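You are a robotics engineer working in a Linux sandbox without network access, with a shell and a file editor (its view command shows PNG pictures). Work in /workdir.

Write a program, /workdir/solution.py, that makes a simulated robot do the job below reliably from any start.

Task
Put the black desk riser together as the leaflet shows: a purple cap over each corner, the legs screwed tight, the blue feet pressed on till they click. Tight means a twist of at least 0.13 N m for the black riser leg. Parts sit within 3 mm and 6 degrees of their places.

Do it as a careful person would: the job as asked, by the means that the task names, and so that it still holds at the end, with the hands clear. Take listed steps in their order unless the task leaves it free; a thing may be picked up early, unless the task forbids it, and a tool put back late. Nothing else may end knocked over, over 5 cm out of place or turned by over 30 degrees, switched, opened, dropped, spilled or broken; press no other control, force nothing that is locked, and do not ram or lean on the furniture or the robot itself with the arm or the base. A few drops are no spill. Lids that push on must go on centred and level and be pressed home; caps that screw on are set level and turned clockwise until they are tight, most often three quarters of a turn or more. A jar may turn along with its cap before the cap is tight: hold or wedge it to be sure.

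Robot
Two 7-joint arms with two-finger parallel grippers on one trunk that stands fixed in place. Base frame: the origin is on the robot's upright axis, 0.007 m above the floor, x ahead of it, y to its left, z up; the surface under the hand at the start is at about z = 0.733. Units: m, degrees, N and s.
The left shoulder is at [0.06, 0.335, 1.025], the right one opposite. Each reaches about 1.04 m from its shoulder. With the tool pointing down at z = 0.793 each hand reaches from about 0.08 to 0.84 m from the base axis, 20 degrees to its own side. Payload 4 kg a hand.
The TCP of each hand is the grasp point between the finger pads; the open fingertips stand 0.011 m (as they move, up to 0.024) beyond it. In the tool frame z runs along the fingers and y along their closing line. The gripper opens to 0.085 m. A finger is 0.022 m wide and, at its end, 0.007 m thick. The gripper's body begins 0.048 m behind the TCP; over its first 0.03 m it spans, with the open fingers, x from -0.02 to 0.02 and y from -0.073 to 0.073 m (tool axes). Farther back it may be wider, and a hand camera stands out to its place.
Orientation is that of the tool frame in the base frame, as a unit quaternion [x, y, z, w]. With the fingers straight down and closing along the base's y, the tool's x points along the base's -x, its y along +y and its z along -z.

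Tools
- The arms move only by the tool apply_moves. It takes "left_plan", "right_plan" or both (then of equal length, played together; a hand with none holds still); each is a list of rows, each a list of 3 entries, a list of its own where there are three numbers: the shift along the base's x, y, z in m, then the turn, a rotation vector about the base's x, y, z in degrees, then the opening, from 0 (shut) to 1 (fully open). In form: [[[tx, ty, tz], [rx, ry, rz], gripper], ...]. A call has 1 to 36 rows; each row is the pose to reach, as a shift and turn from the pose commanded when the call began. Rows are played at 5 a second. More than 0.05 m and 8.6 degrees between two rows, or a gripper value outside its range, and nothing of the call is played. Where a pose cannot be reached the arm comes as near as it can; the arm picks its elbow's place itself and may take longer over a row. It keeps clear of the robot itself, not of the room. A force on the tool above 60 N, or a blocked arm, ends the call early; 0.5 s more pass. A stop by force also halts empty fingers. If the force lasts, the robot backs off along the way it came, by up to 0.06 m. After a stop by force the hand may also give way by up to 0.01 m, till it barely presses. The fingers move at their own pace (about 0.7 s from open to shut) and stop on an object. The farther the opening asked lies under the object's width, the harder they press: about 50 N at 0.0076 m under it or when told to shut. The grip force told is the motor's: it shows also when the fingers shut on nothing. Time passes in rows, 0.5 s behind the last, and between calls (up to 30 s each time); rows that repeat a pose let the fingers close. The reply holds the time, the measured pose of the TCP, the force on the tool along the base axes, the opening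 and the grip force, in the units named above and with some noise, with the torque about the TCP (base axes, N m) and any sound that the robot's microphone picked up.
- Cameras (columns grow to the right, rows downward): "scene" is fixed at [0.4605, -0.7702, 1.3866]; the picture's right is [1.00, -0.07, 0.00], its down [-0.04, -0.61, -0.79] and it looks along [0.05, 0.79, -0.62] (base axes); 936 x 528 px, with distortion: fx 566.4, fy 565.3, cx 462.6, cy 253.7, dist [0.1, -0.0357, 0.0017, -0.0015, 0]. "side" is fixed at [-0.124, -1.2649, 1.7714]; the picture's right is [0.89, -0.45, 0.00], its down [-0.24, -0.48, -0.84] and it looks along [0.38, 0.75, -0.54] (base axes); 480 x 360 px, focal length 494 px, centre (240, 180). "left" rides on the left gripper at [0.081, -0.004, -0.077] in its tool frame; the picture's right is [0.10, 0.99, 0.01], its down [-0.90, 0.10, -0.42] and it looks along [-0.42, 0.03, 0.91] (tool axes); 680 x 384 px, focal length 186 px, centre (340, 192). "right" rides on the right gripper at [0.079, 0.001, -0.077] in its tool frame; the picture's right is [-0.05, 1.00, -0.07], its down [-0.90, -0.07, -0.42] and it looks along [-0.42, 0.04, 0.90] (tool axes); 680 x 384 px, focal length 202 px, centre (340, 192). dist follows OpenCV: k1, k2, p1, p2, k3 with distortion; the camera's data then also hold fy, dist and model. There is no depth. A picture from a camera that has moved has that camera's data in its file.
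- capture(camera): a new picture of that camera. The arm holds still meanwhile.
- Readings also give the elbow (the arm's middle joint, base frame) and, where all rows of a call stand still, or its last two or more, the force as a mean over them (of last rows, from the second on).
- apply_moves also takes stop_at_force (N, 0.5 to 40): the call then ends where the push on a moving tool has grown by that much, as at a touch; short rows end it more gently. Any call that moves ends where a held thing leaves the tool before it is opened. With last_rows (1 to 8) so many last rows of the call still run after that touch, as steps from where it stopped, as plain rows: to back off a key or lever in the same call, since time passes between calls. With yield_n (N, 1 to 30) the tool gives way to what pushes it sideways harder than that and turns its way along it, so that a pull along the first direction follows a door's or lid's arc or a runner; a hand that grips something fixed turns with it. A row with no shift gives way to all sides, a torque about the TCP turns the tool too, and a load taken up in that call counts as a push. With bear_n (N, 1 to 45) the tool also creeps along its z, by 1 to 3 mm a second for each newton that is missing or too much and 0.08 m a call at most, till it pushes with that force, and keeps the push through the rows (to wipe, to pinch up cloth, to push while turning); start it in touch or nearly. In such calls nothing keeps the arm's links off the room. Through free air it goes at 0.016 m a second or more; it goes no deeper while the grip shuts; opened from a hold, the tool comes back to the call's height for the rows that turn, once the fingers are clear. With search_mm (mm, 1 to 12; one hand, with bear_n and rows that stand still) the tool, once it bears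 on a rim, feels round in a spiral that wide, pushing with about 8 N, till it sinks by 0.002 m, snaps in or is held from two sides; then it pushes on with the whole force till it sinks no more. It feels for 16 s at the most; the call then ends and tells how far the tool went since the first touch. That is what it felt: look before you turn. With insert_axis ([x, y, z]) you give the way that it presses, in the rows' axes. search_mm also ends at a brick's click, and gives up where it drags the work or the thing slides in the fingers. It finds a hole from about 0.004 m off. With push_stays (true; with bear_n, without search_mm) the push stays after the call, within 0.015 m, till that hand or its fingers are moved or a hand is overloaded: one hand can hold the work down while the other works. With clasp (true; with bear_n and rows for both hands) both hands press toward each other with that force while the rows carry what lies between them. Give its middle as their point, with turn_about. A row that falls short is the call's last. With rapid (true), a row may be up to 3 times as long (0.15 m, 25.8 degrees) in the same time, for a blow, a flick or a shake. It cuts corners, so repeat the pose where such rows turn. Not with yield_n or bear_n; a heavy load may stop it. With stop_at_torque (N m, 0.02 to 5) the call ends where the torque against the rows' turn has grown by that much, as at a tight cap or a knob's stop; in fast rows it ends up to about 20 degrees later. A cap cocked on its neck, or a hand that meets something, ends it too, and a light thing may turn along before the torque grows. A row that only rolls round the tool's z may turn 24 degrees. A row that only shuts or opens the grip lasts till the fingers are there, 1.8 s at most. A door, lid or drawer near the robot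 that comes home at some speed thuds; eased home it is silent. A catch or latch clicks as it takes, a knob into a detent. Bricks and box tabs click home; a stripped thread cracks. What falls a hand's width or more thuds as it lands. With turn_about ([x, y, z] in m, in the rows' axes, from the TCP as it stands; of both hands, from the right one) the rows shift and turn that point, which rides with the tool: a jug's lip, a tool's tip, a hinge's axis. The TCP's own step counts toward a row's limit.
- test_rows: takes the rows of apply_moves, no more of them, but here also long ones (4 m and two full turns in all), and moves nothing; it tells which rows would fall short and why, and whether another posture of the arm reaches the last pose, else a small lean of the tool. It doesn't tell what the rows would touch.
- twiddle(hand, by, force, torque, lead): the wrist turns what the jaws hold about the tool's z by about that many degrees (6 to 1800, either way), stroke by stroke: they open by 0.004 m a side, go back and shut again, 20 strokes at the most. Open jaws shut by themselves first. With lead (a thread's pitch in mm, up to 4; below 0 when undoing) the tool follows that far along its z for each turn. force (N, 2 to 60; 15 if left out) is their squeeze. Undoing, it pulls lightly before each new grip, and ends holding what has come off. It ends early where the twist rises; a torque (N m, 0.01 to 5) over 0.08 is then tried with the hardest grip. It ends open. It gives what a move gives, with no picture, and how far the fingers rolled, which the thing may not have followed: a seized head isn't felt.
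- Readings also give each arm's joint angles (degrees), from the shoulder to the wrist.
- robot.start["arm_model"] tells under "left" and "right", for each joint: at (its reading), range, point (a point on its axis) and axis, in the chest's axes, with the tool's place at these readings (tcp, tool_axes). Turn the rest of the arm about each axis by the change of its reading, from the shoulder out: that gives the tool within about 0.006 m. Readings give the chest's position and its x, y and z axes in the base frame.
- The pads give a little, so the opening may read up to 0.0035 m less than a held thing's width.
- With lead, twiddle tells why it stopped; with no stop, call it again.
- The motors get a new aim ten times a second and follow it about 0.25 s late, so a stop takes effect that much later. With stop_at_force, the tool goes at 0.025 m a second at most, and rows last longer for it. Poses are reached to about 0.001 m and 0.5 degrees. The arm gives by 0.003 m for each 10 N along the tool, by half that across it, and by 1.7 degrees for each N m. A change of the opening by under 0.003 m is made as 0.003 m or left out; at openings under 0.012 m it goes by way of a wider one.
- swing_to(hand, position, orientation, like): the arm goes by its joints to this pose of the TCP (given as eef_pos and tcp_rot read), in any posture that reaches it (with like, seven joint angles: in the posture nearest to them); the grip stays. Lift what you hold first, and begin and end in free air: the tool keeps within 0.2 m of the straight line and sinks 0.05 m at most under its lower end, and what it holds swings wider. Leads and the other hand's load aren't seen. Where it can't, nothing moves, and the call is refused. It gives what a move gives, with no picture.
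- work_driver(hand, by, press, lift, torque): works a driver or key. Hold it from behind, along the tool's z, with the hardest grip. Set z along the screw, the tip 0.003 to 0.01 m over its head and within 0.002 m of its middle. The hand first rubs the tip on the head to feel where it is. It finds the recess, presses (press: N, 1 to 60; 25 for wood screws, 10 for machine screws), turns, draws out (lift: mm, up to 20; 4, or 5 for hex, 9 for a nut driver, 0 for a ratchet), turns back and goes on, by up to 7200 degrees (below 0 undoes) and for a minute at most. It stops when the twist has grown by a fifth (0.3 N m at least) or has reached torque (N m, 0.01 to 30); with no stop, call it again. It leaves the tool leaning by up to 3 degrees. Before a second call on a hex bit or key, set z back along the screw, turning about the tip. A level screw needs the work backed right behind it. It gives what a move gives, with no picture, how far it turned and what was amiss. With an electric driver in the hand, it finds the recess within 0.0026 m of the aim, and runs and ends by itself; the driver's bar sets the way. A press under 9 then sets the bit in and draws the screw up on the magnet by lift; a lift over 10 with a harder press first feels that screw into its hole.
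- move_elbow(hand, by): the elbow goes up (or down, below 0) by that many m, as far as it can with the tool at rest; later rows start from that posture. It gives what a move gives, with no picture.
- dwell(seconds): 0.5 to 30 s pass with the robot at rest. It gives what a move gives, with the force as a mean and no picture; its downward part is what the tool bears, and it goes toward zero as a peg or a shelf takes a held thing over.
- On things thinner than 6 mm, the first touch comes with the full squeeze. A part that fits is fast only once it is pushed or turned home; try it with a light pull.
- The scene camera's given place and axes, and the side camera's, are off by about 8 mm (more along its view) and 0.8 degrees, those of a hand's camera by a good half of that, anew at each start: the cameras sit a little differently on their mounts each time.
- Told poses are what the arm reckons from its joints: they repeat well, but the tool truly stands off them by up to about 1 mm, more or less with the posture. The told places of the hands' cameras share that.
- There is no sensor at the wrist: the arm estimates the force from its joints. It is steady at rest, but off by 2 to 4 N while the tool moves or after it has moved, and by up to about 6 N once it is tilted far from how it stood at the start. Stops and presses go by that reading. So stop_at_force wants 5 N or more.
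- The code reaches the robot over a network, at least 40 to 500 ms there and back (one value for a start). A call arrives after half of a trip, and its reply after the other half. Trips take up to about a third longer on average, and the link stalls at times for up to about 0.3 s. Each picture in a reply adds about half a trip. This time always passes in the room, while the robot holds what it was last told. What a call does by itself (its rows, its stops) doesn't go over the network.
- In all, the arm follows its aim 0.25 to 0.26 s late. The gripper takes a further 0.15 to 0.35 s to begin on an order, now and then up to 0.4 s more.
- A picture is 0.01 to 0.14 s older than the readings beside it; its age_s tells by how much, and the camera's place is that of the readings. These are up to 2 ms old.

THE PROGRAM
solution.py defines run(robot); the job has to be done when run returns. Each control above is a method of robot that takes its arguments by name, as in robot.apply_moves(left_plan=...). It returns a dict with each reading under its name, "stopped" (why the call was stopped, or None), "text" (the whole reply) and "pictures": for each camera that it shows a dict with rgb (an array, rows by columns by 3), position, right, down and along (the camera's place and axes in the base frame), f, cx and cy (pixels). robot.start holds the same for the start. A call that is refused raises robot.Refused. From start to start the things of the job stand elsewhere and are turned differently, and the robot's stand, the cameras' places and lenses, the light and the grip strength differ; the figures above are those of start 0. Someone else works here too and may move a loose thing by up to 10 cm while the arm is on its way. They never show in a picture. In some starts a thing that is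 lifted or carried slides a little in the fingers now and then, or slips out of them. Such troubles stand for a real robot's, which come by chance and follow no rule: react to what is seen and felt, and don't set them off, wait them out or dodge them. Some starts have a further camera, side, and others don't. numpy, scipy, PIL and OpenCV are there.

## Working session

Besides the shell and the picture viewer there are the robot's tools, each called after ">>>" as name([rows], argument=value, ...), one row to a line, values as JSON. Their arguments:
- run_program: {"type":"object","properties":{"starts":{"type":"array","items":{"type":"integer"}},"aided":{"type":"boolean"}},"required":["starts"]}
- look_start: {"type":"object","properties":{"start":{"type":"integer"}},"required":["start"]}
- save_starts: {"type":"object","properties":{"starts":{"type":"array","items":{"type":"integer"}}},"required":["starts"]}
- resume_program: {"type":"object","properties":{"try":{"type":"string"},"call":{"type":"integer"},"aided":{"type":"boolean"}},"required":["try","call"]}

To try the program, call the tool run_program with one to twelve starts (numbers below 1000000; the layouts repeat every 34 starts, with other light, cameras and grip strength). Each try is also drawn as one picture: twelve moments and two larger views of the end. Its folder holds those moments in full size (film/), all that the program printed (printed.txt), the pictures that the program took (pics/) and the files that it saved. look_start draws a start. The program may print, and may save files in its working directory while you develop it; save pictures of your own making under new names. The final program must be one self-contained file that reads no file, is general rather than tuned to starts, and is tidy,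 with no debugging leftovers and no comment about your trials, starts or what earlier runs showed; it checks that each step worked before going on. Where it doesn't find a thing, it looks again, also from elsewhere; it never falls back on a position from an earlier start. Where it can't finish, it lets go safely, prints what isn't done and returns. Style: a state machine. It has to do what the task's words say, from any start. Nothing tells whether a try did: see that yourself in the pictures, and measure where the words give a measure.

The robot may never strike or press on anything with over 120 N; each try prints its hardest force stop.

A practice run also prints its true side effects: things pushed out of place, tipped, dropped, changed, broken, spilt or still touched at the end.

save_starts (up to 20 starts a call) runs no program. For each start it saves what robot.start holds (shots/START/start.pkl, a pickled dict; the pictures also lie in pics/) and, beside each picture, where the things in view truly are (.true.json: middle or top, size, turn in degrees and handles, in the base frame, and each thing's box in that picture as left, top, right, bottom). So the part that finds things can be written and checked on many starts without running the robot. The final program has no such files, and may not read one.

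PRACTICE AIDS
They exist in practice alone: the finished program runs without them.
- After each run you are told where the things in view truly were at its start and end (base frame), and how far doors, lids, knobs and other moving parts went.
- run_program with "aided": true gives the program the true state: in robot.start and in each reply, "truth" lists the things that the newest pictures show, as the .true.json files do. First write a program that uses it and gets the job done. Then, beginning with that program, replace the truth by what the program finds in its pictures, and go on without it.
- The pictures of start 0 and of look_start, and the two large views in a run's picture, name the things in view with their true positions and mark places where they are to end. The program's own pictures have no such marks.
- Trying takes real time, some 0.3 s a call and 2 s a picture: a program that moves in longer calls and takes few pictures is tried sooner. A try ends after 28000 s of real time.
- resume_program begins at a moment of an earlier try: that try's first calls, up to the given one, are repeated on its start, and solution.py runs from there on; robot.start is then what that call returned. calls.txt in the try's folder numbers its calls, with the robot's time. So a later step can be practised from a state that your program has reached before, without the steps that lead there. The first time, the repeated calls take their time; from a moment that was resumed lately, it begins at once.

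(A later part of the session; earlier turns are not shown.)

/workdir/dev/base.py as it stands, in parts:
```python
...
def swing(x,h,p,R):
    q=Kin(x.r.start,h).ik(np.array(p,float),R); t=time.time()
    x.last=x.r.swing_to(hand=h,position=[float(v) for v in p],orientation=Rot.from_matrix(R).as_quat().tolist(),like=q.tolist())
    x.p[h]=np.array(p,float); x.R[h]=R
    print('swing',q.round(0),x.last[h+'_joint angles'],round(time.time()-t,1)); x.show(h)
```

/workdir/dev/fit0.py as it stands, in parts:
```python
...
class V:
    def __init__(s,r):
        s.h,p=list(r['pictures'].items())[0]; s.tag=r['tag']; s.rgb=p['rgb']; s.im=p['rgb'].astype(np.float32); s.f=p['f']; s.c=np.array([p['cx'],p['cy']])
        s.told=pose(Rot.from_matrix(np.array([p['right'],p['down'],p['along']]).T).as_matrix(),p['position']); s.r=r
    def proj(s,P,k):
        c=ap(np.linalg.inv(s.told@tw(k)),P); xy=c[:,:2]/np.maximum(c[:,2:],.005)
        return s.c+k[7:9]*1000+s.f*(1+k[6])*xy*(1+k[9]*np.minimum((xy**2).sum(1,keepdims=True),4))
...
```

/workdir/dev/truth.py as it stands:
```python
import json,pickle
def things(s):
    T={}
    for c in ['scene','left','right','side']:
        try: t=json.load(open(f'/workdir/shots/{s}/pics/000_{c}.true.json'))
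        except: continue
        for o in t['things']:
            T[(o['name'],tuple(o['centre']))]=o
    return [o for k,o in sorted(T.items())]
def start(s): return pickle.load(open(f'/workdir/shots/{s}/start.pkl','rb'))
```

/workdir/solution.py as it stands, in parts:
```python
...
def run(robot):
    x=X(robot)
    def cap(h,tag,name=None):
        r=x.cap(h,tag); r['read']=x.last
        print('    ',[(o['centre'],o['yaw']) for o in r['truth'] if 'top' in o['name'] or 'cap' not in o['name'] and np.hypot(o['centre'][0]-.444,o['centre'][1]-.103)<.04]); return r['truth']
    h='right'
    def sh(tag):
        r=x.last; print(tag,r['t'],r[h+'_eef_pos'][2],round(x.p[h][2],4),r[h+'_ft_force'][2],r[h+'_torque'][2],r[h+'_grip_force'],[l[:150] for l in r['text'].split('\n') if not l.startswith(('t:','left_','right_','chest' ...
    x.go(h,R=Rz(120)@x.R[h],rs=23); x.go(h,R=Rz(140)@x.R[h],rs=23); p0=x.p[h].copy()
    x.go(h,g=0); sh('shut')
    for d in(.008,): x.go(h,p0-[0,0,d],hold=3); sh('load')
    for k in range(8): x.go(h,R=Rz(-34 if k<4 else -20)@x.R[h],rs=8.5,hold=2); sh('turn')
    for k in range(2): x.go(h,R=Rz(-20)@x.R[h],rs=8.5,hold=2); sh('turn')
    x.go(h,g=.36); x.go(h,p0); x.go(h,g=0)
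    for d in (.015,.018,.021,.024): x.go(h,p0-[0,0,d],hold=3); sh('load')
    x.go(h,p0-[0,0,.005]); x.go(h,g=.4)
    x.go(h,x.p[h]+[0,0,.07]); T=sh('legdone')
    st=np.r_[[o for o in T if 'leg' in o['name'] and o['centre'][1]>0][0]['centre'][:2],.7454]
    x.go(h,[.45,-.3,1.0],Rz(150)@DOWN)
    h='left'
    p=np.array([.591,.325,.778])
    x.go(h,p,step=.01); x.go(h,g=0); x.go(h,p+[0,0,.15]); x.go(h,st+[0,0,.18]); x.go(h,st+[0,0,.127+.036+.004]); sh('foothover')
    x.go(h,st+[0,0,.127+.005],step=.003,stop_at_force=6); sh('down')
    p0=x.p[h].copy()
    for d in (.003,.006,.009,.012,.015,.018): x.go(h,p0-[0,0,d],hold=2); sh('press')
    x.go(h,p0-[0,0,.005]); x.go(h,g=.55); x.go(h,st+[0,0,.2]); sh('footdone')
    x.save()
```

```bash
cd /workdir
python3 - <<'E'
import pickle,cv2,numpy as np,sys
sys.path.insert(0,'dev'); from cam import *
L=pickle.load(open('runs/006_start0/log.pkl','rb'))
ims=[]
for r in L:
    if r['tag'] not in('caphover','legup','leghover','legdone','foothover','footdone'): continue
    p=list(r['pictures'].values())[0]; im=p['rgb'][...,::-1]
    im=(255*(im/255)**.6).astype(np.uint8).copy(); cv2.putText(im,r['tag'],(5,20),0,.6,(0,255,255),1); ims.append(im)
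cv2.imwrite('/tmp/v.png',np.vstack([np.hstack(ims[i*2:i*2+2]) for i in range(3)]))
from truth import *
import os
for s in sorted(map(int,os.listdir('shots'))):
    d=start(s)
    for h in('left','right'):
        q=d[h+'_joint angles']
        if q[1]<5 or abs(q[2])>85: print(s,h,q,d[h+'_elbow'])
E
```

```text
8 right [-47.5, 37.9, -88.6, 92.7, 38.0, 87.0, 136.9] [0.2229, -0.525, 1.3611]
27 left [116.3, -38.7, 75.6, 95.1, 37.5, 94.8, 139.2] [0.1839, 0.5569, 1.357]
35 left [133.7, -43.1, 79.3, 87.0, 43.0, 99.4, 130.4] [0.2629, 0.527, 1.3359]
```

View /tmp/v.png

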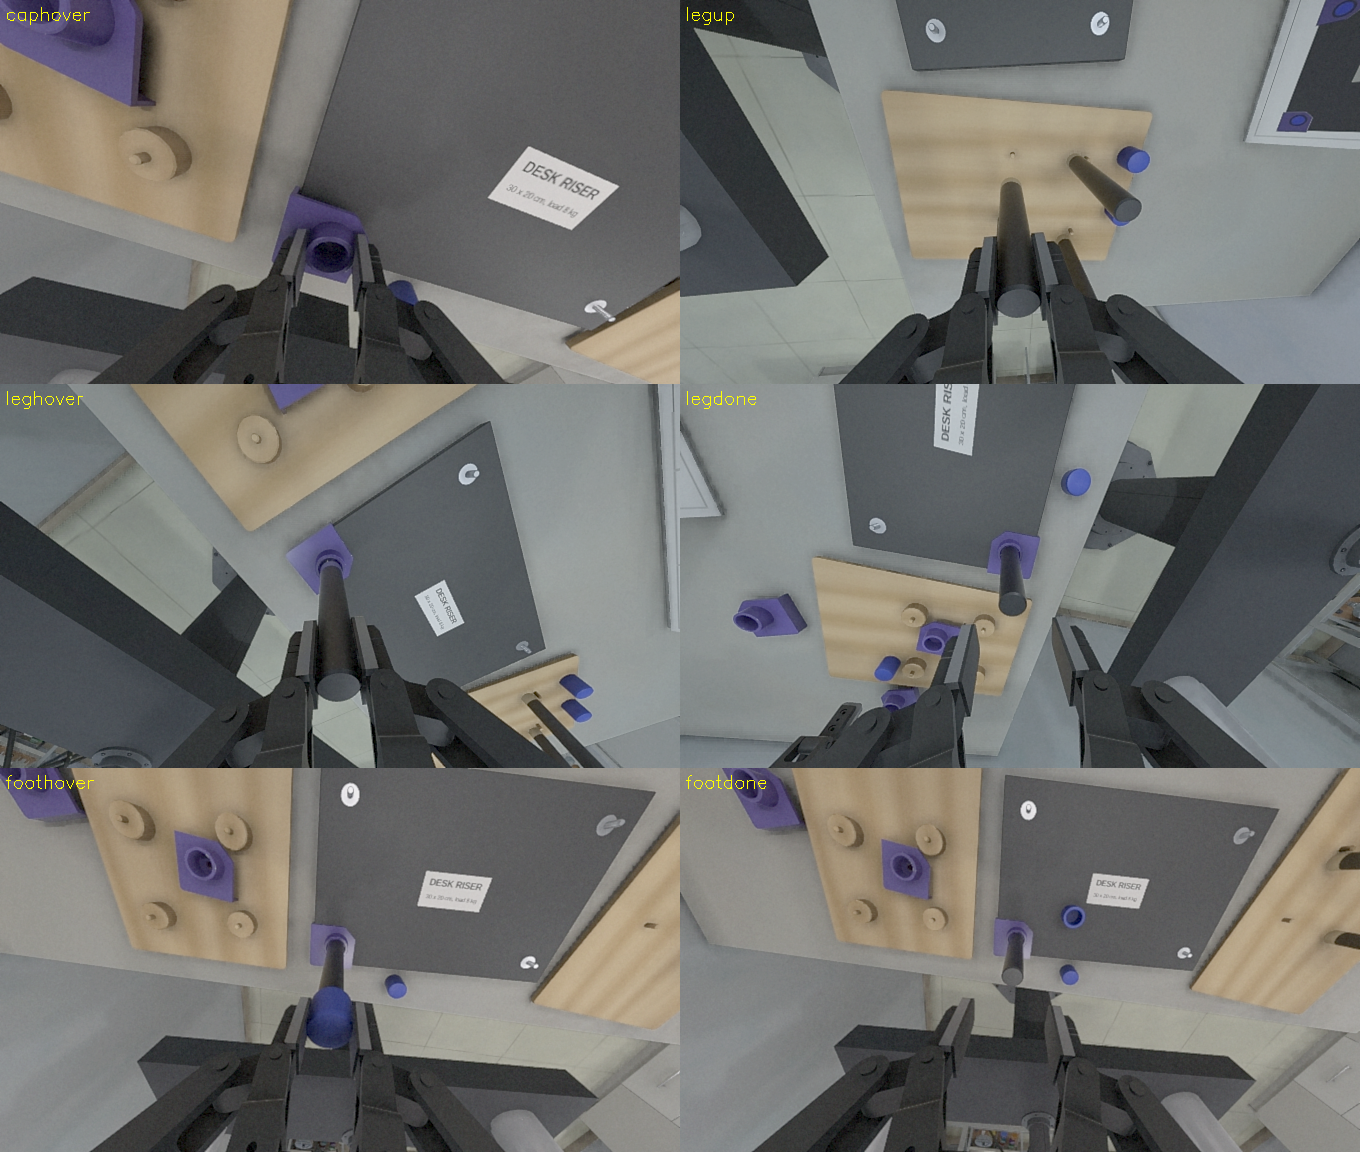

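```bash
cd /workdir && cat > /tmp/a.py <<'E'
import sys,os; sys.path.insert(0,'/workdir/dev')
from truth import *; from cam import *
im=np.full((600,1200,3),255,np.uint8); G=[];Ls=[]
for s in sorted(map(int,os.listdir('shots'))):
    d=start(s)
    for h in('left','right'):
        p=d['pictures'][h]; l=np.log(cv2.GaussianBlur(p['rgb'].astype(np.float32),(0,0),.7)+6); c=np.stack([l[...,0]-l[...,1],l[...,2]-l[...,1]],-1)
        br=l[...,1]>np.median(l[...,1]); g=np.median(c[br],0); G.append(np.r_[g,np.exp(np.median(l[...,1][br]))])
        for o in things(s):
            col={'purple corner cap':(160,0,160),'blue foot':(255,0,0),'black riser leg':(0,0,0),'black riser top':(80,160,80),'leg board':(0,150,250)}.get(o['name'])
            if col is None: continue
            for k in range(6):
                P=o['centre']+np.random.uniform(-1,1,3)*o['size']*(.2 if 'top' not in o['name'] else .4)
                u,v=proj(p,P).astype(int)
                if not(0<u<680 and 0<v<235): continue
                for off,gg in((300,0),(900,g)):
                    a=c[v,u]-gg; cv2.circle(im,(int(off+a[0]*300),int(380-a[1]*300)),1,col,-1)
for off in(300,900):
    for k in range(-4,6): cv2.line(im,(off+k*60,0),(off+k*60,600),(200,200,200) if k else (0,0,0)); cv2.line(im,(0,380-k*60),(1200,380-k*60),(200,200,200) if k else (0,0,0))
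cv2.imwrite('/tmp/v.png',im); print(np.percentile(G,[0,10,50,90,100],axis=0).round(2))
E
python3 /tmp/a.py
```

```text
[[-1.3000e-01 -2.4000e-01  1.0175e+02]
 [-7.0000e-02 -1.2000e-01  1.1335e+02]
 [-1.0000e-02 -7.0000e-02  1.3183e+02]
 [ 5.0000e-02  1.0000e-02  1.5635e+02]
 [ 8.0000e-02  9.0000e-02  2.2720e+02]]
```

View /tmp/v.png

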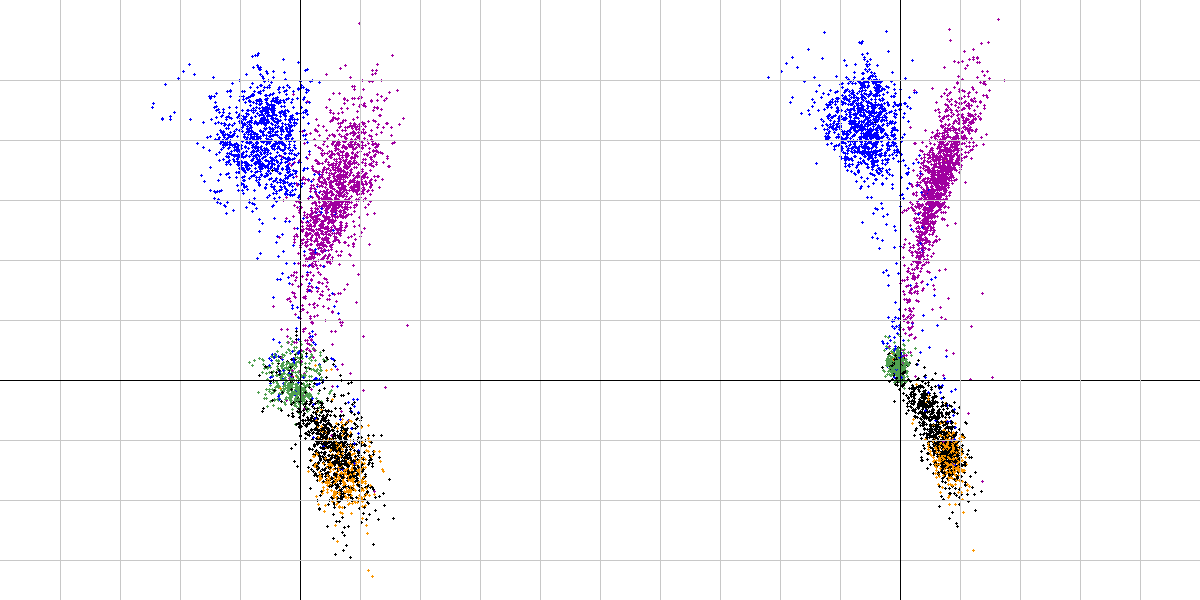

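```bash
cd /workdir && ls -la && ls dev runs && cat dev/base.py && cat dev/fit0.py && cat dev/cam.py dev/truth.py
```

```text
total 40
drwxr-xr-x  7 agent agent 4096 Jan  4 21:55 .
drwxr-xr-x 22 root  root  4096 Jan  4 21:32 ..
drwxr-xr-x  2 agent agent 4096 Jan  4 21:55 dev
drwxr-xr-x  2 agent agent 4096 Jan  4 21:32 pics
drwxr-xr-x 10 agent agent 4096 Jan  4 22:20 runs
drwxr-xr-x 48 agent agent 4096 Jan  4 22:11 shots
-rw-r--r--  1 agent agent 5122 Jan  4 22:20 solution.py
drwxr-xr-x  3 agent agent 4096 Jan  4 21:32 start0
dev:
base.py
cam.py
fit0.py
truth.py

runs:
003_start0
004_start0
005_start0
006_start0
007_start0
009_start0
010_start0
011_start0
import numpy as np, pickle, time, os
from scipy.spatial.transform import Rotation as Rot
DOWN=np.diag([-1.,1,-1])
def Rz(a): return Rot.from_euler('z',a,degrees=True).as_matrix()
def Rv(v): return Rot.from_rotvec(v,degrees=True).as_matrix()
class X:
    def __init__(s,robot):
        s.r=robot; s.last=robot.start; s.log=[]
        s.p={h:np.array(s.last[h+'_eef_pos']) for h in('left','right')}
        s.R={h:Rot.from_quat(s.last[h+'_tcp_rot']).as_matrix() for h in('left','right')}
        s.g={h:min(1,s.last[h+'_width']/.085) if s.last[h+'_grip_force']<3 else 0 for h in('left','right')}
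    def sync(s,h):
        s.p[h]=np.array(s.last[h+'_eef_pos']); s.R[h]=Rot.from_quat(s.last[h+'_tcp_rot']).as_matrix()
    def show(s,h,tag=''):
        r=s.last
        known=('t:','left_','right_','chest')
        print(tag,'t',r['t'],r[h+'_eef_pos'],r[h+'_tcp_rot'],'F',r[h+'_ft_force'],'T',r[h+'_torque'],'w',r[h+'_width'],r[h+'_grip_force'],'|',r['stopped'],'|',[l for l in r['text'].split('\n') if not l.startswith(known)])
    def go(s,h,p=None,R=None,g=None,step=.04,rs=8,hold=0,**kw):
        p=s.p[h] if p is None else np.array(p,float); R=s.R[h] if R is None else R
        if g is not None: s.g[h]=g
        d=p-s.p[h]; rv=Rot.from_matrix(R@s.R[h].T).as_rotvec(degrees=True)
        n=int(max(1,np.ceil(np.linalg.norm(d)/step),np.ceil(np.linalg.norm(rv)/rs)))
        rows=[[(d*k/n).tolist(),(rv*k/n).tolist(),float(s.g[h])] for k in list(range(1,n+1))+[n]*hold]
        s.last=s.r.apply_moves(**{h+'_plan':rows},**kw)
        s.p[h]=p; s.R[h]=R
        if s.last['stopped'] or 'out of reach' in s.last['text'] or 'bear_n' in kw: s.sync(h)
        return s.last
    def cap(s,c,tag=''):
        r=s.r.capture(camera=c); r['tag']=tag; s.log.append(r); return r
    def save(s,n='log.pkl'): pickle.dump(s.log,open(n,'wb'))
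class Kin:
    def __init__(s,start,h):
        m=start['arm_model'][h]; C=np.array(start['chest axes']).T; o=np.array(start['chest position'])
        s.q0=np.array(m['at']); s.pt=np.array(m['point'])@C.T+o; s.ax=np.array(m['axis'])@C.T; s.ax/=np.linalg.norm(s.ax,axis=1)[:,None]
        s.tcp=C@m['tcp']+o; s.R=C@np.array(m['tool_axes']).T; s.rng=np.array(m['range']); s.sg=1 if h=='left' else -1
    def fk(s,q):
        R=np.eye(3);t=np.zeros(3);P=[];A=[]
        for i in range(7):
            P.append(R@s.pt[i]+t);A.append(R@s.ax[i])
            r=Rv(s.ax[i]*(q[i]-s.q0[i])); t=t+R@(s.pt[i]-r@s.pt[i]); R=R@r
        return R@s.tcp+t,R@s.R,np.array(P),np.array(A)
    def ik(s,p,R):
        w=np.array(p)-.31*R[:,2]-s.pt[1]; q=np.array([-s.sg*np.degrees(np.arctan2(w[1],w[0])),35,0,90,0,55,0.])
        fr=[0,1,3,4,5,6]
        for it in range(60):
            t,r,P,A=s.fk(q); e=np.r_[p-t,.3*Rot.from_matrix(R@r.T).as_rotvec()]
            if it==0:
                q[6]+=np.degrees(e[3:]@A[6]/.3); continue
            if np.linalg.norm(e)<1e-4: break
            J=np.c_[np.cross(A,t-P),.3*A].T[:,fr]
            q[fr]+=np.clip(np.degrees(np.linalg.solve(J.T@J+1e-4*np.eye(6),J.T@e)),-15,15)
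        q[6]=(q[6]+180)%360-180
        return q
def swing(x,h,p,R):
    q=Kin(x.r.start,h).ik(np.array(p,float),R); t=time.time()
    x.last=x.r.swing_to(hand=h,position=[float(v) for v in p],orientation=Rot.from_matrix(R).as_quat().tolist(),like=q.tolist())
    x.p[h]=np.array(p,float); x.R[h]=R
    print('swing',q.round(0),x.last[h+'_joint angles'],round(time.time()-t,1)); x.show(h)
import numpy as np, cv2, pickle
from scipy.spatial.transform import Rotation as Rot
def pose(R=np.eye(3),p=(0,0,0)):
    T=np.eye(4);T[:3,:3]=R;T[:3,3]=p;return T
def tw(x): return pose(Rot.from_rotvec(x[3:6]).as_matrix(),x[:3])
def ap(T,P): return P@T[:3,:3].T+T[:3,3]
class V:
    def __init__(s,r):
        s.h,p=list(r['pictures'].items())[0]; s.tag=r['tag']; s.rgb=p['rgb']; s.im=p['rgb'].astype(np.float32); s.f=p['f']; s.c=np.array([p['cx'],p['cy']])
        s.told=pose(Rot.from_matrix(np.array([p['right'],p['down'],p['along']]).T).as_matrix(),p['position']); s.r=r
    def proj(s,P,k):
        c=ap(np.linalg.inv(s.told@tw(k)),P); xy=c[:,:2]/np.maximum(c[:,2:],.005)
        return s.c+k[7:9]*1000+s.f*(1+k[6])*xy*(1+k[9]*np.minimum((xy**2).sum(1,keepdims=True),4))
def ring(r,z,c=(0,0),n=32):
    a=np.arange(n)*2*np.pi/n; return np.c_[c[0]+r*np.cos(a),c[1]+r*np.sin(a),np.full(n,z)]
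def prism(xy,z0,z1): return np.r_[np.c_[xy,np.full(len(xy),z0)],np.c_[xy,np.full(len(xy),z1)]]
def rect(x0,x1,y0,y1): return np.array([[x0,y0],[x1,y0],[x1,y1],[x0,y1]])
def hull(uv):
    i=cv2.convexHull(uv.astype(np.float32),returnPoints=False).ravel(); j=np.roll(i,-1); d=uv[j]-uv[i]; L=np.hypot(*d.T)+1e-9
    n=np.c_[d[:,1],-d[:,0]]/L[:,None]
    if ((uv[i]-uv.mean(0))*n).sum()<0: n=-n
    return i,j,L,n,(uv[i]*n).sum(1)
def fingers(w):
    tip=-.0322+np.sqrt(.05715**2-(w/2-.005)**2)-.0004; out=[]
    for sg in(1,-1):
        a=np.r_[prism(rect(-.011,.011,w/2,w/2+.0075),tip,tip-.038),prism(rect(-.008,.008,w/2,w/2+.016),tip-.012,tip-.038)]
        b=np.r_[prism(rect(-.014,.014,w/2+.001,w/2+.022),tip-.036,tip-.04),prism(rect(-.02,.02,w/2,w/2+.034),tip-.044,tip-.055),prism(rect(-.02,.02,.005,.073),-.075,-.085)]
        out+=[a*[1,sg,1],b*[1,sg,1]]
    return out
def samples(v,groups,k,mask,step=2.):
    I=[];J=[];T=[];N=[];o=0
    for g in groups:
        U=[v.proj(p,k) for p in g];H=[hull(u) for u in U]
        for a,(u,(i,j,L,n,b)) in enumerate(zip(U,H)):
            cs=np.r_[0,np.cumsum(L)]; s=np.arange(.5*step,cs[-1],max(step,cs[-1]/250)); e=np.searchsorted(cs,s)-1; t=(s-cs[e])/L[e]
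            q=v.proj(g[a][i[e]]*(1-t[:,None])+g[a][j[e]]*t[:,None],k); ok=(q>4).all(1)&(q<[675,379]).all(1)
            for c,h in enumerate(H):
                if c!=a: ok&=((q+.7*n[e])@h[3].T-h[4]).max(1)>0
            qi=np.clip(q.round().astype(int),0,[679,383]); ok&=~mask[qi[:,1],qi[:,0]]
            I+=[i[e][ok]+o];J+=[j[e][ok]+o];T+=[t[ok]];N+=[n[e][ok]];o+=len(u)
    return np.concatenate(I),np.concatenate(J),np.concatenate(T)[:,None],np.concatenate(N)
def edges(v,q,n,reach):
    t=np.arange(-reach-1,reach+1.01,.5); tg=n[:,::-1]*[1,-1]; pr=0
    for o in(-1,0,1):
        g=(q[:,None]+o*tg[:,None]+t[None,:,None]*n[:,None]).astype(np.float32); pr=pr+cv2.remap(v.im,g[...,0],g[...,1],cv2.INTER_CUBIC,borderMode=cv2.BORDER_REPLICATE)/3
    d=np.linalg.norm(pr[:,2:]-pr[:,:-2],axis=2); m=(d[:,1:-1]*np.exp(-.5*(t[2:-2]/reach)**2)).argmax(1)+1; r=np.arange(len(q))
    a,b,c=d[r,m-1],d[r,m],d[r,m+1]
    return t[m+1]+.5*np.clip(.5*(a-c)/np.minimum(a-2*b+c,-1e-3),-1,1),b
def fmask(v,k,tool,w):
    m=np.zeros((384,680),np.uint8)
    for p in fingers(w): cv2.fillConvexPoly(m,cv2.convexHull(np.clip(v.proj(ap(tool,p),k),-3000,3000).astype(np.int32)),1)
    return cv2.dilate(m,np.ones((7,7)))>0
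def toolof(v,h): 
    r=v.r['read']; return pose(Rot.from_quat(r[h+'_tcp_rot']).as_matrix(),r[h+'_eef_pos'])
def fit(views,model,kf,x,sig,reaches,maskh=None):
    x=np.array(x,float);x0=x.copy();sig=np.array(sig)
    for reach in reaches:
        A=[];B=[];W=[]
        for v in views:
            h=maskh or v.h; k=kf(x,v); G=model(x,v); I,J,T,N=samples(v,G,k,fmask(v,k,toolof(v,h),v.r['read'][h+'_width']))
            def f(x):
                P=np.concatenate([p for g in model(x,v) for p in g]); return v.proj(P[I]*(1-T)+P[J]*T,kf(x,v))
            q=f(x); d,c=edges(v,q,N,reach); v.dbg=(q,N,d)
            A+=[np.array([((f(x+1e-5*e)-q)*N).sum(1)/1e-5 if s>0 else 0*d for e,s in zip(np.eye(len(x)),sig)]).T];B+=[d];W+=[np.clip(c/15,0,1)**2]
        A=np.concatenate(A);B=np.concatenate(B);W=np.concatenate(W);dx=0*x;pr=np.diag(1/np.maximum(sig,1e-9)**2)
        for it in range(5):
            w=W/(1+((B-A@dx)/(.2*reach))**2)**2; H=(A.T*w)@A+pr; dx=np.linalg.solve(H,(A.T*w)@B+pr@(x0-x))
        x+=dx
    r=B-A@dx; print('n',len(B),'rms',np.sqrt((w*r*r).sum()/w.sum()).round(3),'inl',(abs(r)<.6).mean().round(2))
    return x,np.sqrt(np.diag(np.linalg.inv(H)))
def draw(v,z=2,box=None):
    im=cv2.resize((255*(v.rgb[...,::-1]/255)**.7).astype(np.uint8),None,fx=z,fy=z,interpolation=cv2.INTER_CUBIC); q,N,d=v.dbg
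    for a,e in zip(q,d): cv2.circle(im,tuple(((a+.5)*z-.5).round().astype(int).tolist()),0 if z<3 else 1,(0,255,0) if abs(e)<.5 else (0,0,255),-1)
    if box: im=cv2.getRectSubPix(im,(box,box),tuple(float(t) for t in ((q.min(0)+q.max(0))/2*z).round()))
    return im
import numpy as np, cv2
def proj(p,P):
    P=np.asarray(P,float); R=np.array([p['right'],p['down'],p['along']])
    c=(P-p['position'])@R.T; z=np.maximum(c[...,2],1e-3); x=c[...,0]/z; y=c[...,1]/z
    if 'dist' in p:
        k1,k2,p1,p2,k3=p['dist']; r2=np.minimum(x*x+y*y,2); k=1+k1*r2+k2*r2*r2
        x,y=x*k+2*p1*x*y+p2*(r2+2*x*x),y*k+p1*(r2+2*y*y)+2*p2*x*y
    return np.stack([p['cx']+p['f']*x,p['cy']+p.get('fy',p['f'])*y],-1)
def ortho(p,z,x0=1.3,y0=1.0,res=.004,H=300,W=460):
    j,i=np.meshgrid(np.arange(W),np.arange(H)); P=np.stack([x0-i*res,y0-j*res,np.full(i.shape,z)],-1)
    uv=proj(p,P).astype(np.float32); return cv2.remap(np.ascontiguousarray(p['rgb'][...,::-1]),uv[...,0],uv[...,1],cv2.INTER_LINEAR)
import json,pickle
def things(s):
    T={}
    for c in ['scene','left','right','side']:
        try: t=json.load(open(f'/workdir/shots/{s}/pics/000_{c}.true.json'))
        except: continue
        for o in t['things']:
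            T[(o['name'],tuple(o['centre']))]=o
    return [o for k,o in sorted(T.items())]
def start(s): return pickle.load(open(f'/workdir/shots/{s}/start.pkl','rb'))
```

View /workdir/start0/pics/000_scene.png

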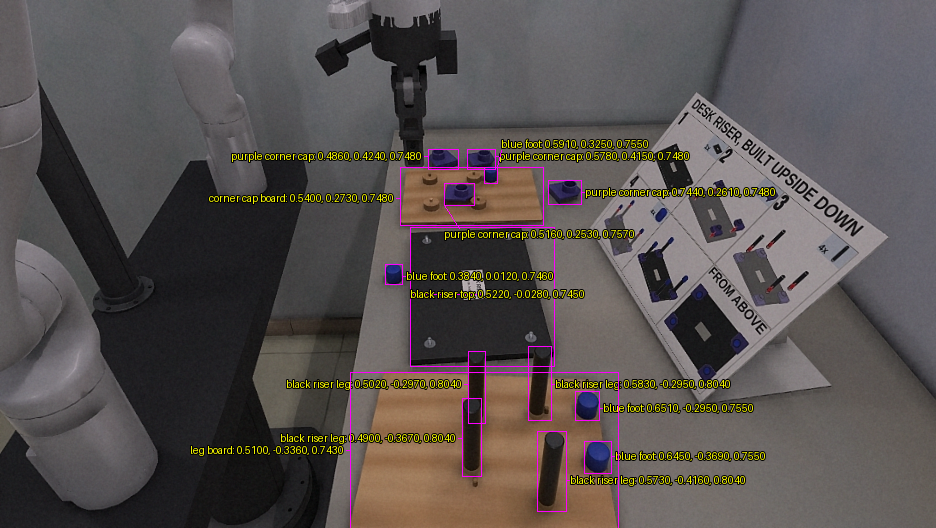

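```bash
cd /workdir && cat solution.py; ls runs/004_start0/pics runs/011_start0/pics; cat > /tmp/lay.py <<'E'
import sys; sys.path.insert(0,'/workdir/dev')
from truth import *
import numpy as np, cv2
def draw(s):
    im=np.full((260,400,3),230,np.uint8)
    f=lambda x,y:(int(200-y*250),int(300-x*250))
    col={'black riser top':(60,60,60),'purple corner cap':(200,0,160),'black riser leg':(0,0,0),'blue foot':(255,100,0),'corner cap board':(120,190,240),'leg board':(120,190,240),'riser leaflet':(255,255,255)}
    T=things(s)
    for n in ['riser leaflet','corner cap board','leg board','black riser top','purple corner cap','black riser leg','blue foot']:
        for o in T:
            if o['name']!=n: continue
            c=o['centre'];z=o['size'];a=np.radians(o['yaw']);R=np.array([[np.cos(a),-np.sin(a)],[np.sin(a),np.cos(a)]])
            P=[f(*(c[:2]+R@np.array([i*z[0]/2,j*z[1]/2]))) for i,j in[(1,1),(1,-1),(-1,-1),(-1,1)]]
            cv2.fillConvexPoly(im,np.array(P),col[n])
    for y in(.33,-.33): cv2.circle(im,f(.06,y),int(.70*250),(0,150,0))
    cv2.putText(im,str(s),(3,15),0,.5,(0,0,255))
    cv2.rectangle(im,(0,0),(399,259),(0,0,0))
    return im
ims=[draw(s) for s in range(34)]+[np.zeros((260,400,3),np.uint8)]
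cv2.imwrite('/tmp/lay.png',np.vstack([np.hstack(ims[i*5:i*5+5]) for i in range(7)]))
E
python3 /tmp/lay.py
```

```text
import numpy as np, pickle, time, os
from scipy.spatial.transform import Rotation as Rot
DOWN=np.diag([-1.,1,-1])
def Rz(a): return Rot.from_euler('z',a,degrees=True).as_matrix()
def Rv(v): return Rot.from_rotvec(v,degrees=True).as_matrix()
class X:
    def __init__(s,robot):
        s.r=robot; s.last=robot.start; s.log=[]
        s.p={h:np.array(s.last[h+'_eef_pos']) for h in('left','right')}
        s.R={h:Rot.from_quat(s.last[h+'_tcp_rot']).as_matrix() for h in('left','right')}
        s.g={h:min(1,s.last[h+'_width']/.085) if s.last[h+'_grip_force']<3 else 0 for h in('left','right')}
    def sync(s,h):
        s.p[h]=np.array(s.last[h+'_eef_pos']); s.R[h]=Rot.from_quat(s.last[h+'_tcp_rot']).as_matrix()
    def show(s,h,tag=''):
        r=s.last
        known=('t:','left_','right_','chest')
        print(tag,'t',r['t'],r[h+'_eef_pos'],r[h+'_tcp_rot'],'F',r[h+'_ft_force'],'T',r[h+'_torque'],'w',r[h+'_width'],r[h+'_grip_force'],'|',r['stopped'],'|',[l for l in r['text'].split('\n') if not l.startswith(known)])
    def go(s,h,p=None,R=None,g=None,step=.04,rs=8,hold=0,**kw):
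        p=s.p[h] if p is None else np.array(p,float); R=s.R[h] if R is None else R
        if g is not None: s.g[h]=g
        d=p-s.p[h]; rv=Rot.from_matrix(R@s.R[h].T).as_rotvec(degrees=True)
        n=int(max(1,np.ceil(np.linalg.norm(d)/step),np.ceil(np.linalg.norm(rv)/rs)))
        rows=[[(d*k/n).tolist(),(rv*k/n).tolist(),float(s.g[h])] for k in list(range(1,n+1))+[n]*hold]
        s.last=s.r.apply_moves(**{h+'_plan':rows},**kw)
        s.p[h]=p; s.R[h]=R
        if s.last['stopped'] or 'out of reach' in s.last['text'] or 'bear_n' in kw: s.sync(h)
        return s.last
    def cap(s,c,tag=''):
        r=s.r.capture(camera=c); r['tag']=tag; s.log.append(r); return r
    def save(s,n='log.pkl'): pickle.dump(s.log,open(n,'wb'))
class Kin:
    def __init__(s,start,h):
        m=start['arm_model'][h]; C=np.array(start['chest axes']).T; o=np.array(start['chest position'])
        s.q0=np.array(m['at']); s.pt=np.array(m['point'])@C.T+o; s.ax=np.array(m['axis'])@C.T; s.ax/=np.linalg.norm(s.ax,axis=1)[:,None]
        s.tcp=C@m['tcp']+o; s.R=C@np.array(m['tool_axes']).T; s.rng=np.array(m['range']); s.sg=1 if h=='left' else -1
    def fk(s,q):
        R=np.eye(3);t=np.zeros(3);P=[];A=[]
        for i in range(7):
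            P.append(R@s.pt[i]+t);A.append(R@s.ax[i])
            r=Rv(s.ax[i]*(q[i]-s.q0[i])); t=t+R@(s.pt[i]-r@s.pt[i]); R=R@r
        return R@s.tcp+t,R@s.R,np.array(P),np.array(A)
    def ik(s,p,R):
        w=np.array(p)-.31*R[:,2]-s.pt[1]; q=np.array([-s.sg*np.degrees(np.arctan2(w[1],w[0])),35,0,90,0,55,0.])
        fr=[0,1,3,4,5,6]
        for it in range(60):
            t,r,P,A=s.fk(q); e=np.r_[p-t,.3*Rot.from_matrix(R@r.T).as_rotvec()]
            if it==0:
                q[6]+=np.degrees(e[3:]@A[6]/.3); continue
            if np.linalg.norm(e)<1e-4: break
            J=np.c_[np.cross(A,t-P),.3*A].T[:,fr]
            q[fr]+=np.clip(np.degrees(np.linalg.solve(J.T@J+1e-4*np.eye(6),J.T@e)),-15,15)
        q[6]=(q[6]+180)%360-180
        return q
def swing(x,h,p,R):
    q=Kin(x.r.start,h).ik(np.array(p,float),R); t=time.time()
    x.last=x.r.swing_to(hand=h,position=[float(v) for v in p],orientation=Rot.from_matrix(R).as_quat().tolist(),like=q.tolist())
    x.p[h]=np.array(p,float); x.R[h]=R
    print('swing',q.round(0),x.last[h+'_joint angles'],round(time.time()-t,1)); x.show(h)
def run(robot):
    x=X(robot)
    def cap(h,tag,name=None):
        r=x.cap(h,tag); r['read']=x.last
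        print('    ',[(o['centre'],o['yaw']) for o in r['truth'] if 'top' in o['name'] or 'cap' not in o['name'] and np.hypot(o['centre'][0]-.444,o['centre'][1]-.103)<.04]); return r['truth']
    h='right'
    def sh(tag):
        r=x.last; print(tag,r['t'],r[h+'_eef_pos'][2],round(x.p[h][2],4),r[h+'_ft_force'][2],r[h+'_torque'][2],r[h+'_grip_force'],[l[:150] for l in r['text'].split('\n') if not l.startswith(('t:','left_','right_','chest',h+' joints'))],end=''); return cap(h,tag)
    x.go(h,R=Rz(120)@x.R[h],rs=23); x.go(h,R=Rz(140)@x.R[h],rs=23); p0=x.p[h].copy()
    x.go(h,g=0); sh('shut')
    for d in(.008,): x.go(h,p0-[0,0,d],hold=3); sh('load')
    for k in range(8): x.go(h,R=Rz(-34 if k<4 else -20)@x.R[h],rs=8.5,hold=2); sh('turn')
    for k in range(2): x.go(h,R=Rz(-20)@x.R[h],rs=8.5,hold=2); sh('turn')
    x.go(h,g=.36); x.go(h,p0); x.go(h,g=0)
    for d in (.015,.018,.021,.024): x.go(h,p0-[0,0,d],hold=3); sh('load')
    x.go(h,p0-[0,0,.005]); x.go(h,g=.4)
    x.go(h,x.p[h]+[0,0,.07]); T=sh('legdone')
    st=np.r_[[o for o in T if 'leg' in o['name'] and o['centre'][1]>0][0]['centre'][:2],.7454]
    x.go(h,[.45,-.3,1.0],Rz(150)@DOWN)
    h='left'
    p=np.array([.591,.325,.778])
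    x.go(h,p,step=.01); x.go(h,g=0); x.go(h,p+[0,0,.15]); x.go(h,st+[0,0,.18]); x.go(h,st+[0,0,.127+.036+.004]); sh('foothover')
    x.go(h,st+[0,0,.127+.005],step=.003,stop_at_force=6); sh('down')
    p0=x.p[h].copy()
    for d in (.003,.006,.009,.012,.015,.018): x.go(h,p0-[0,0,d],hold=2); sh('press')
    x.go(h,p0-[0,0,.005]); x.go(h,g=.55); x.go(h,st+[0,0,.2]); sh('footdone')
    x.save()
runs/004_start0/pics:
000_left.json
000_left.png
000_right.json
000_right.png
000_scene.json
000_scene.png
000_side.json
000_side.png
003_left.json
003_left.png
006_left.json
006_left.png
008_left.json
008_left.png
011_left.json
011_left.png
013_left.json
013_left.png
015_left.json
015_left.png
018_left.json
018_left.png
022_right.json
022_right.png
025_right.json
025_right.png
027_right.json
027_right.png
029_right.json
029_right.png
031_right.json
031_right.png
034_right.json
034_right.png
037_right.json
037_right.png
043_left.json
043_left.png
045_left.json
045_left.png
048_left.json
048_left.png
050_left.json
050_left.png
052_left.json
052_left.png
055_left.json
055_left.png
057_left.json
057_left.png
060_left.json
060_left.png
062_left.json
062_left.png
066_scene.json
066_scene.png
068_scene.json
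068_scene.png
070_scene.json
070_scene.png
072_scene.json
072_scene.png
074_scene.json
074_scene.png
075_left.json
075_left.png
077_scene.json
077_scene.png
078_left.json
078_left.png

runs/011_start0/pics:
043_right.json
043_right.png
048_right.json
048_right.png
050_right.json
050_right.png
052_right.json
052_right.png
054_right.json
054_right.png
057_right.json
057_right.png
059_right.json
059_right.png
061_right.json
061_right.png
063_right.json
063_right.png
066_right.json
066_right.png
068_right.json
068_right.png
070_right.json
070_right.png
072_right.json
072_right.png
078_right.json
078_right.png
080_right.json
080_right.png
082_right.json
082_right.png
085_right.json
085_right.png
089_right.json
089_right.png
097_left.json
097_left.png
100_left.json
100_left.png
102_left.json
102_left.png
104_left.json
104_left.png
106_left.json
106_left.png
108_left.json
108_left.png
110_left.json
110_left.png
113_left.json
113_left.png
117_left.json
117_left.png
```

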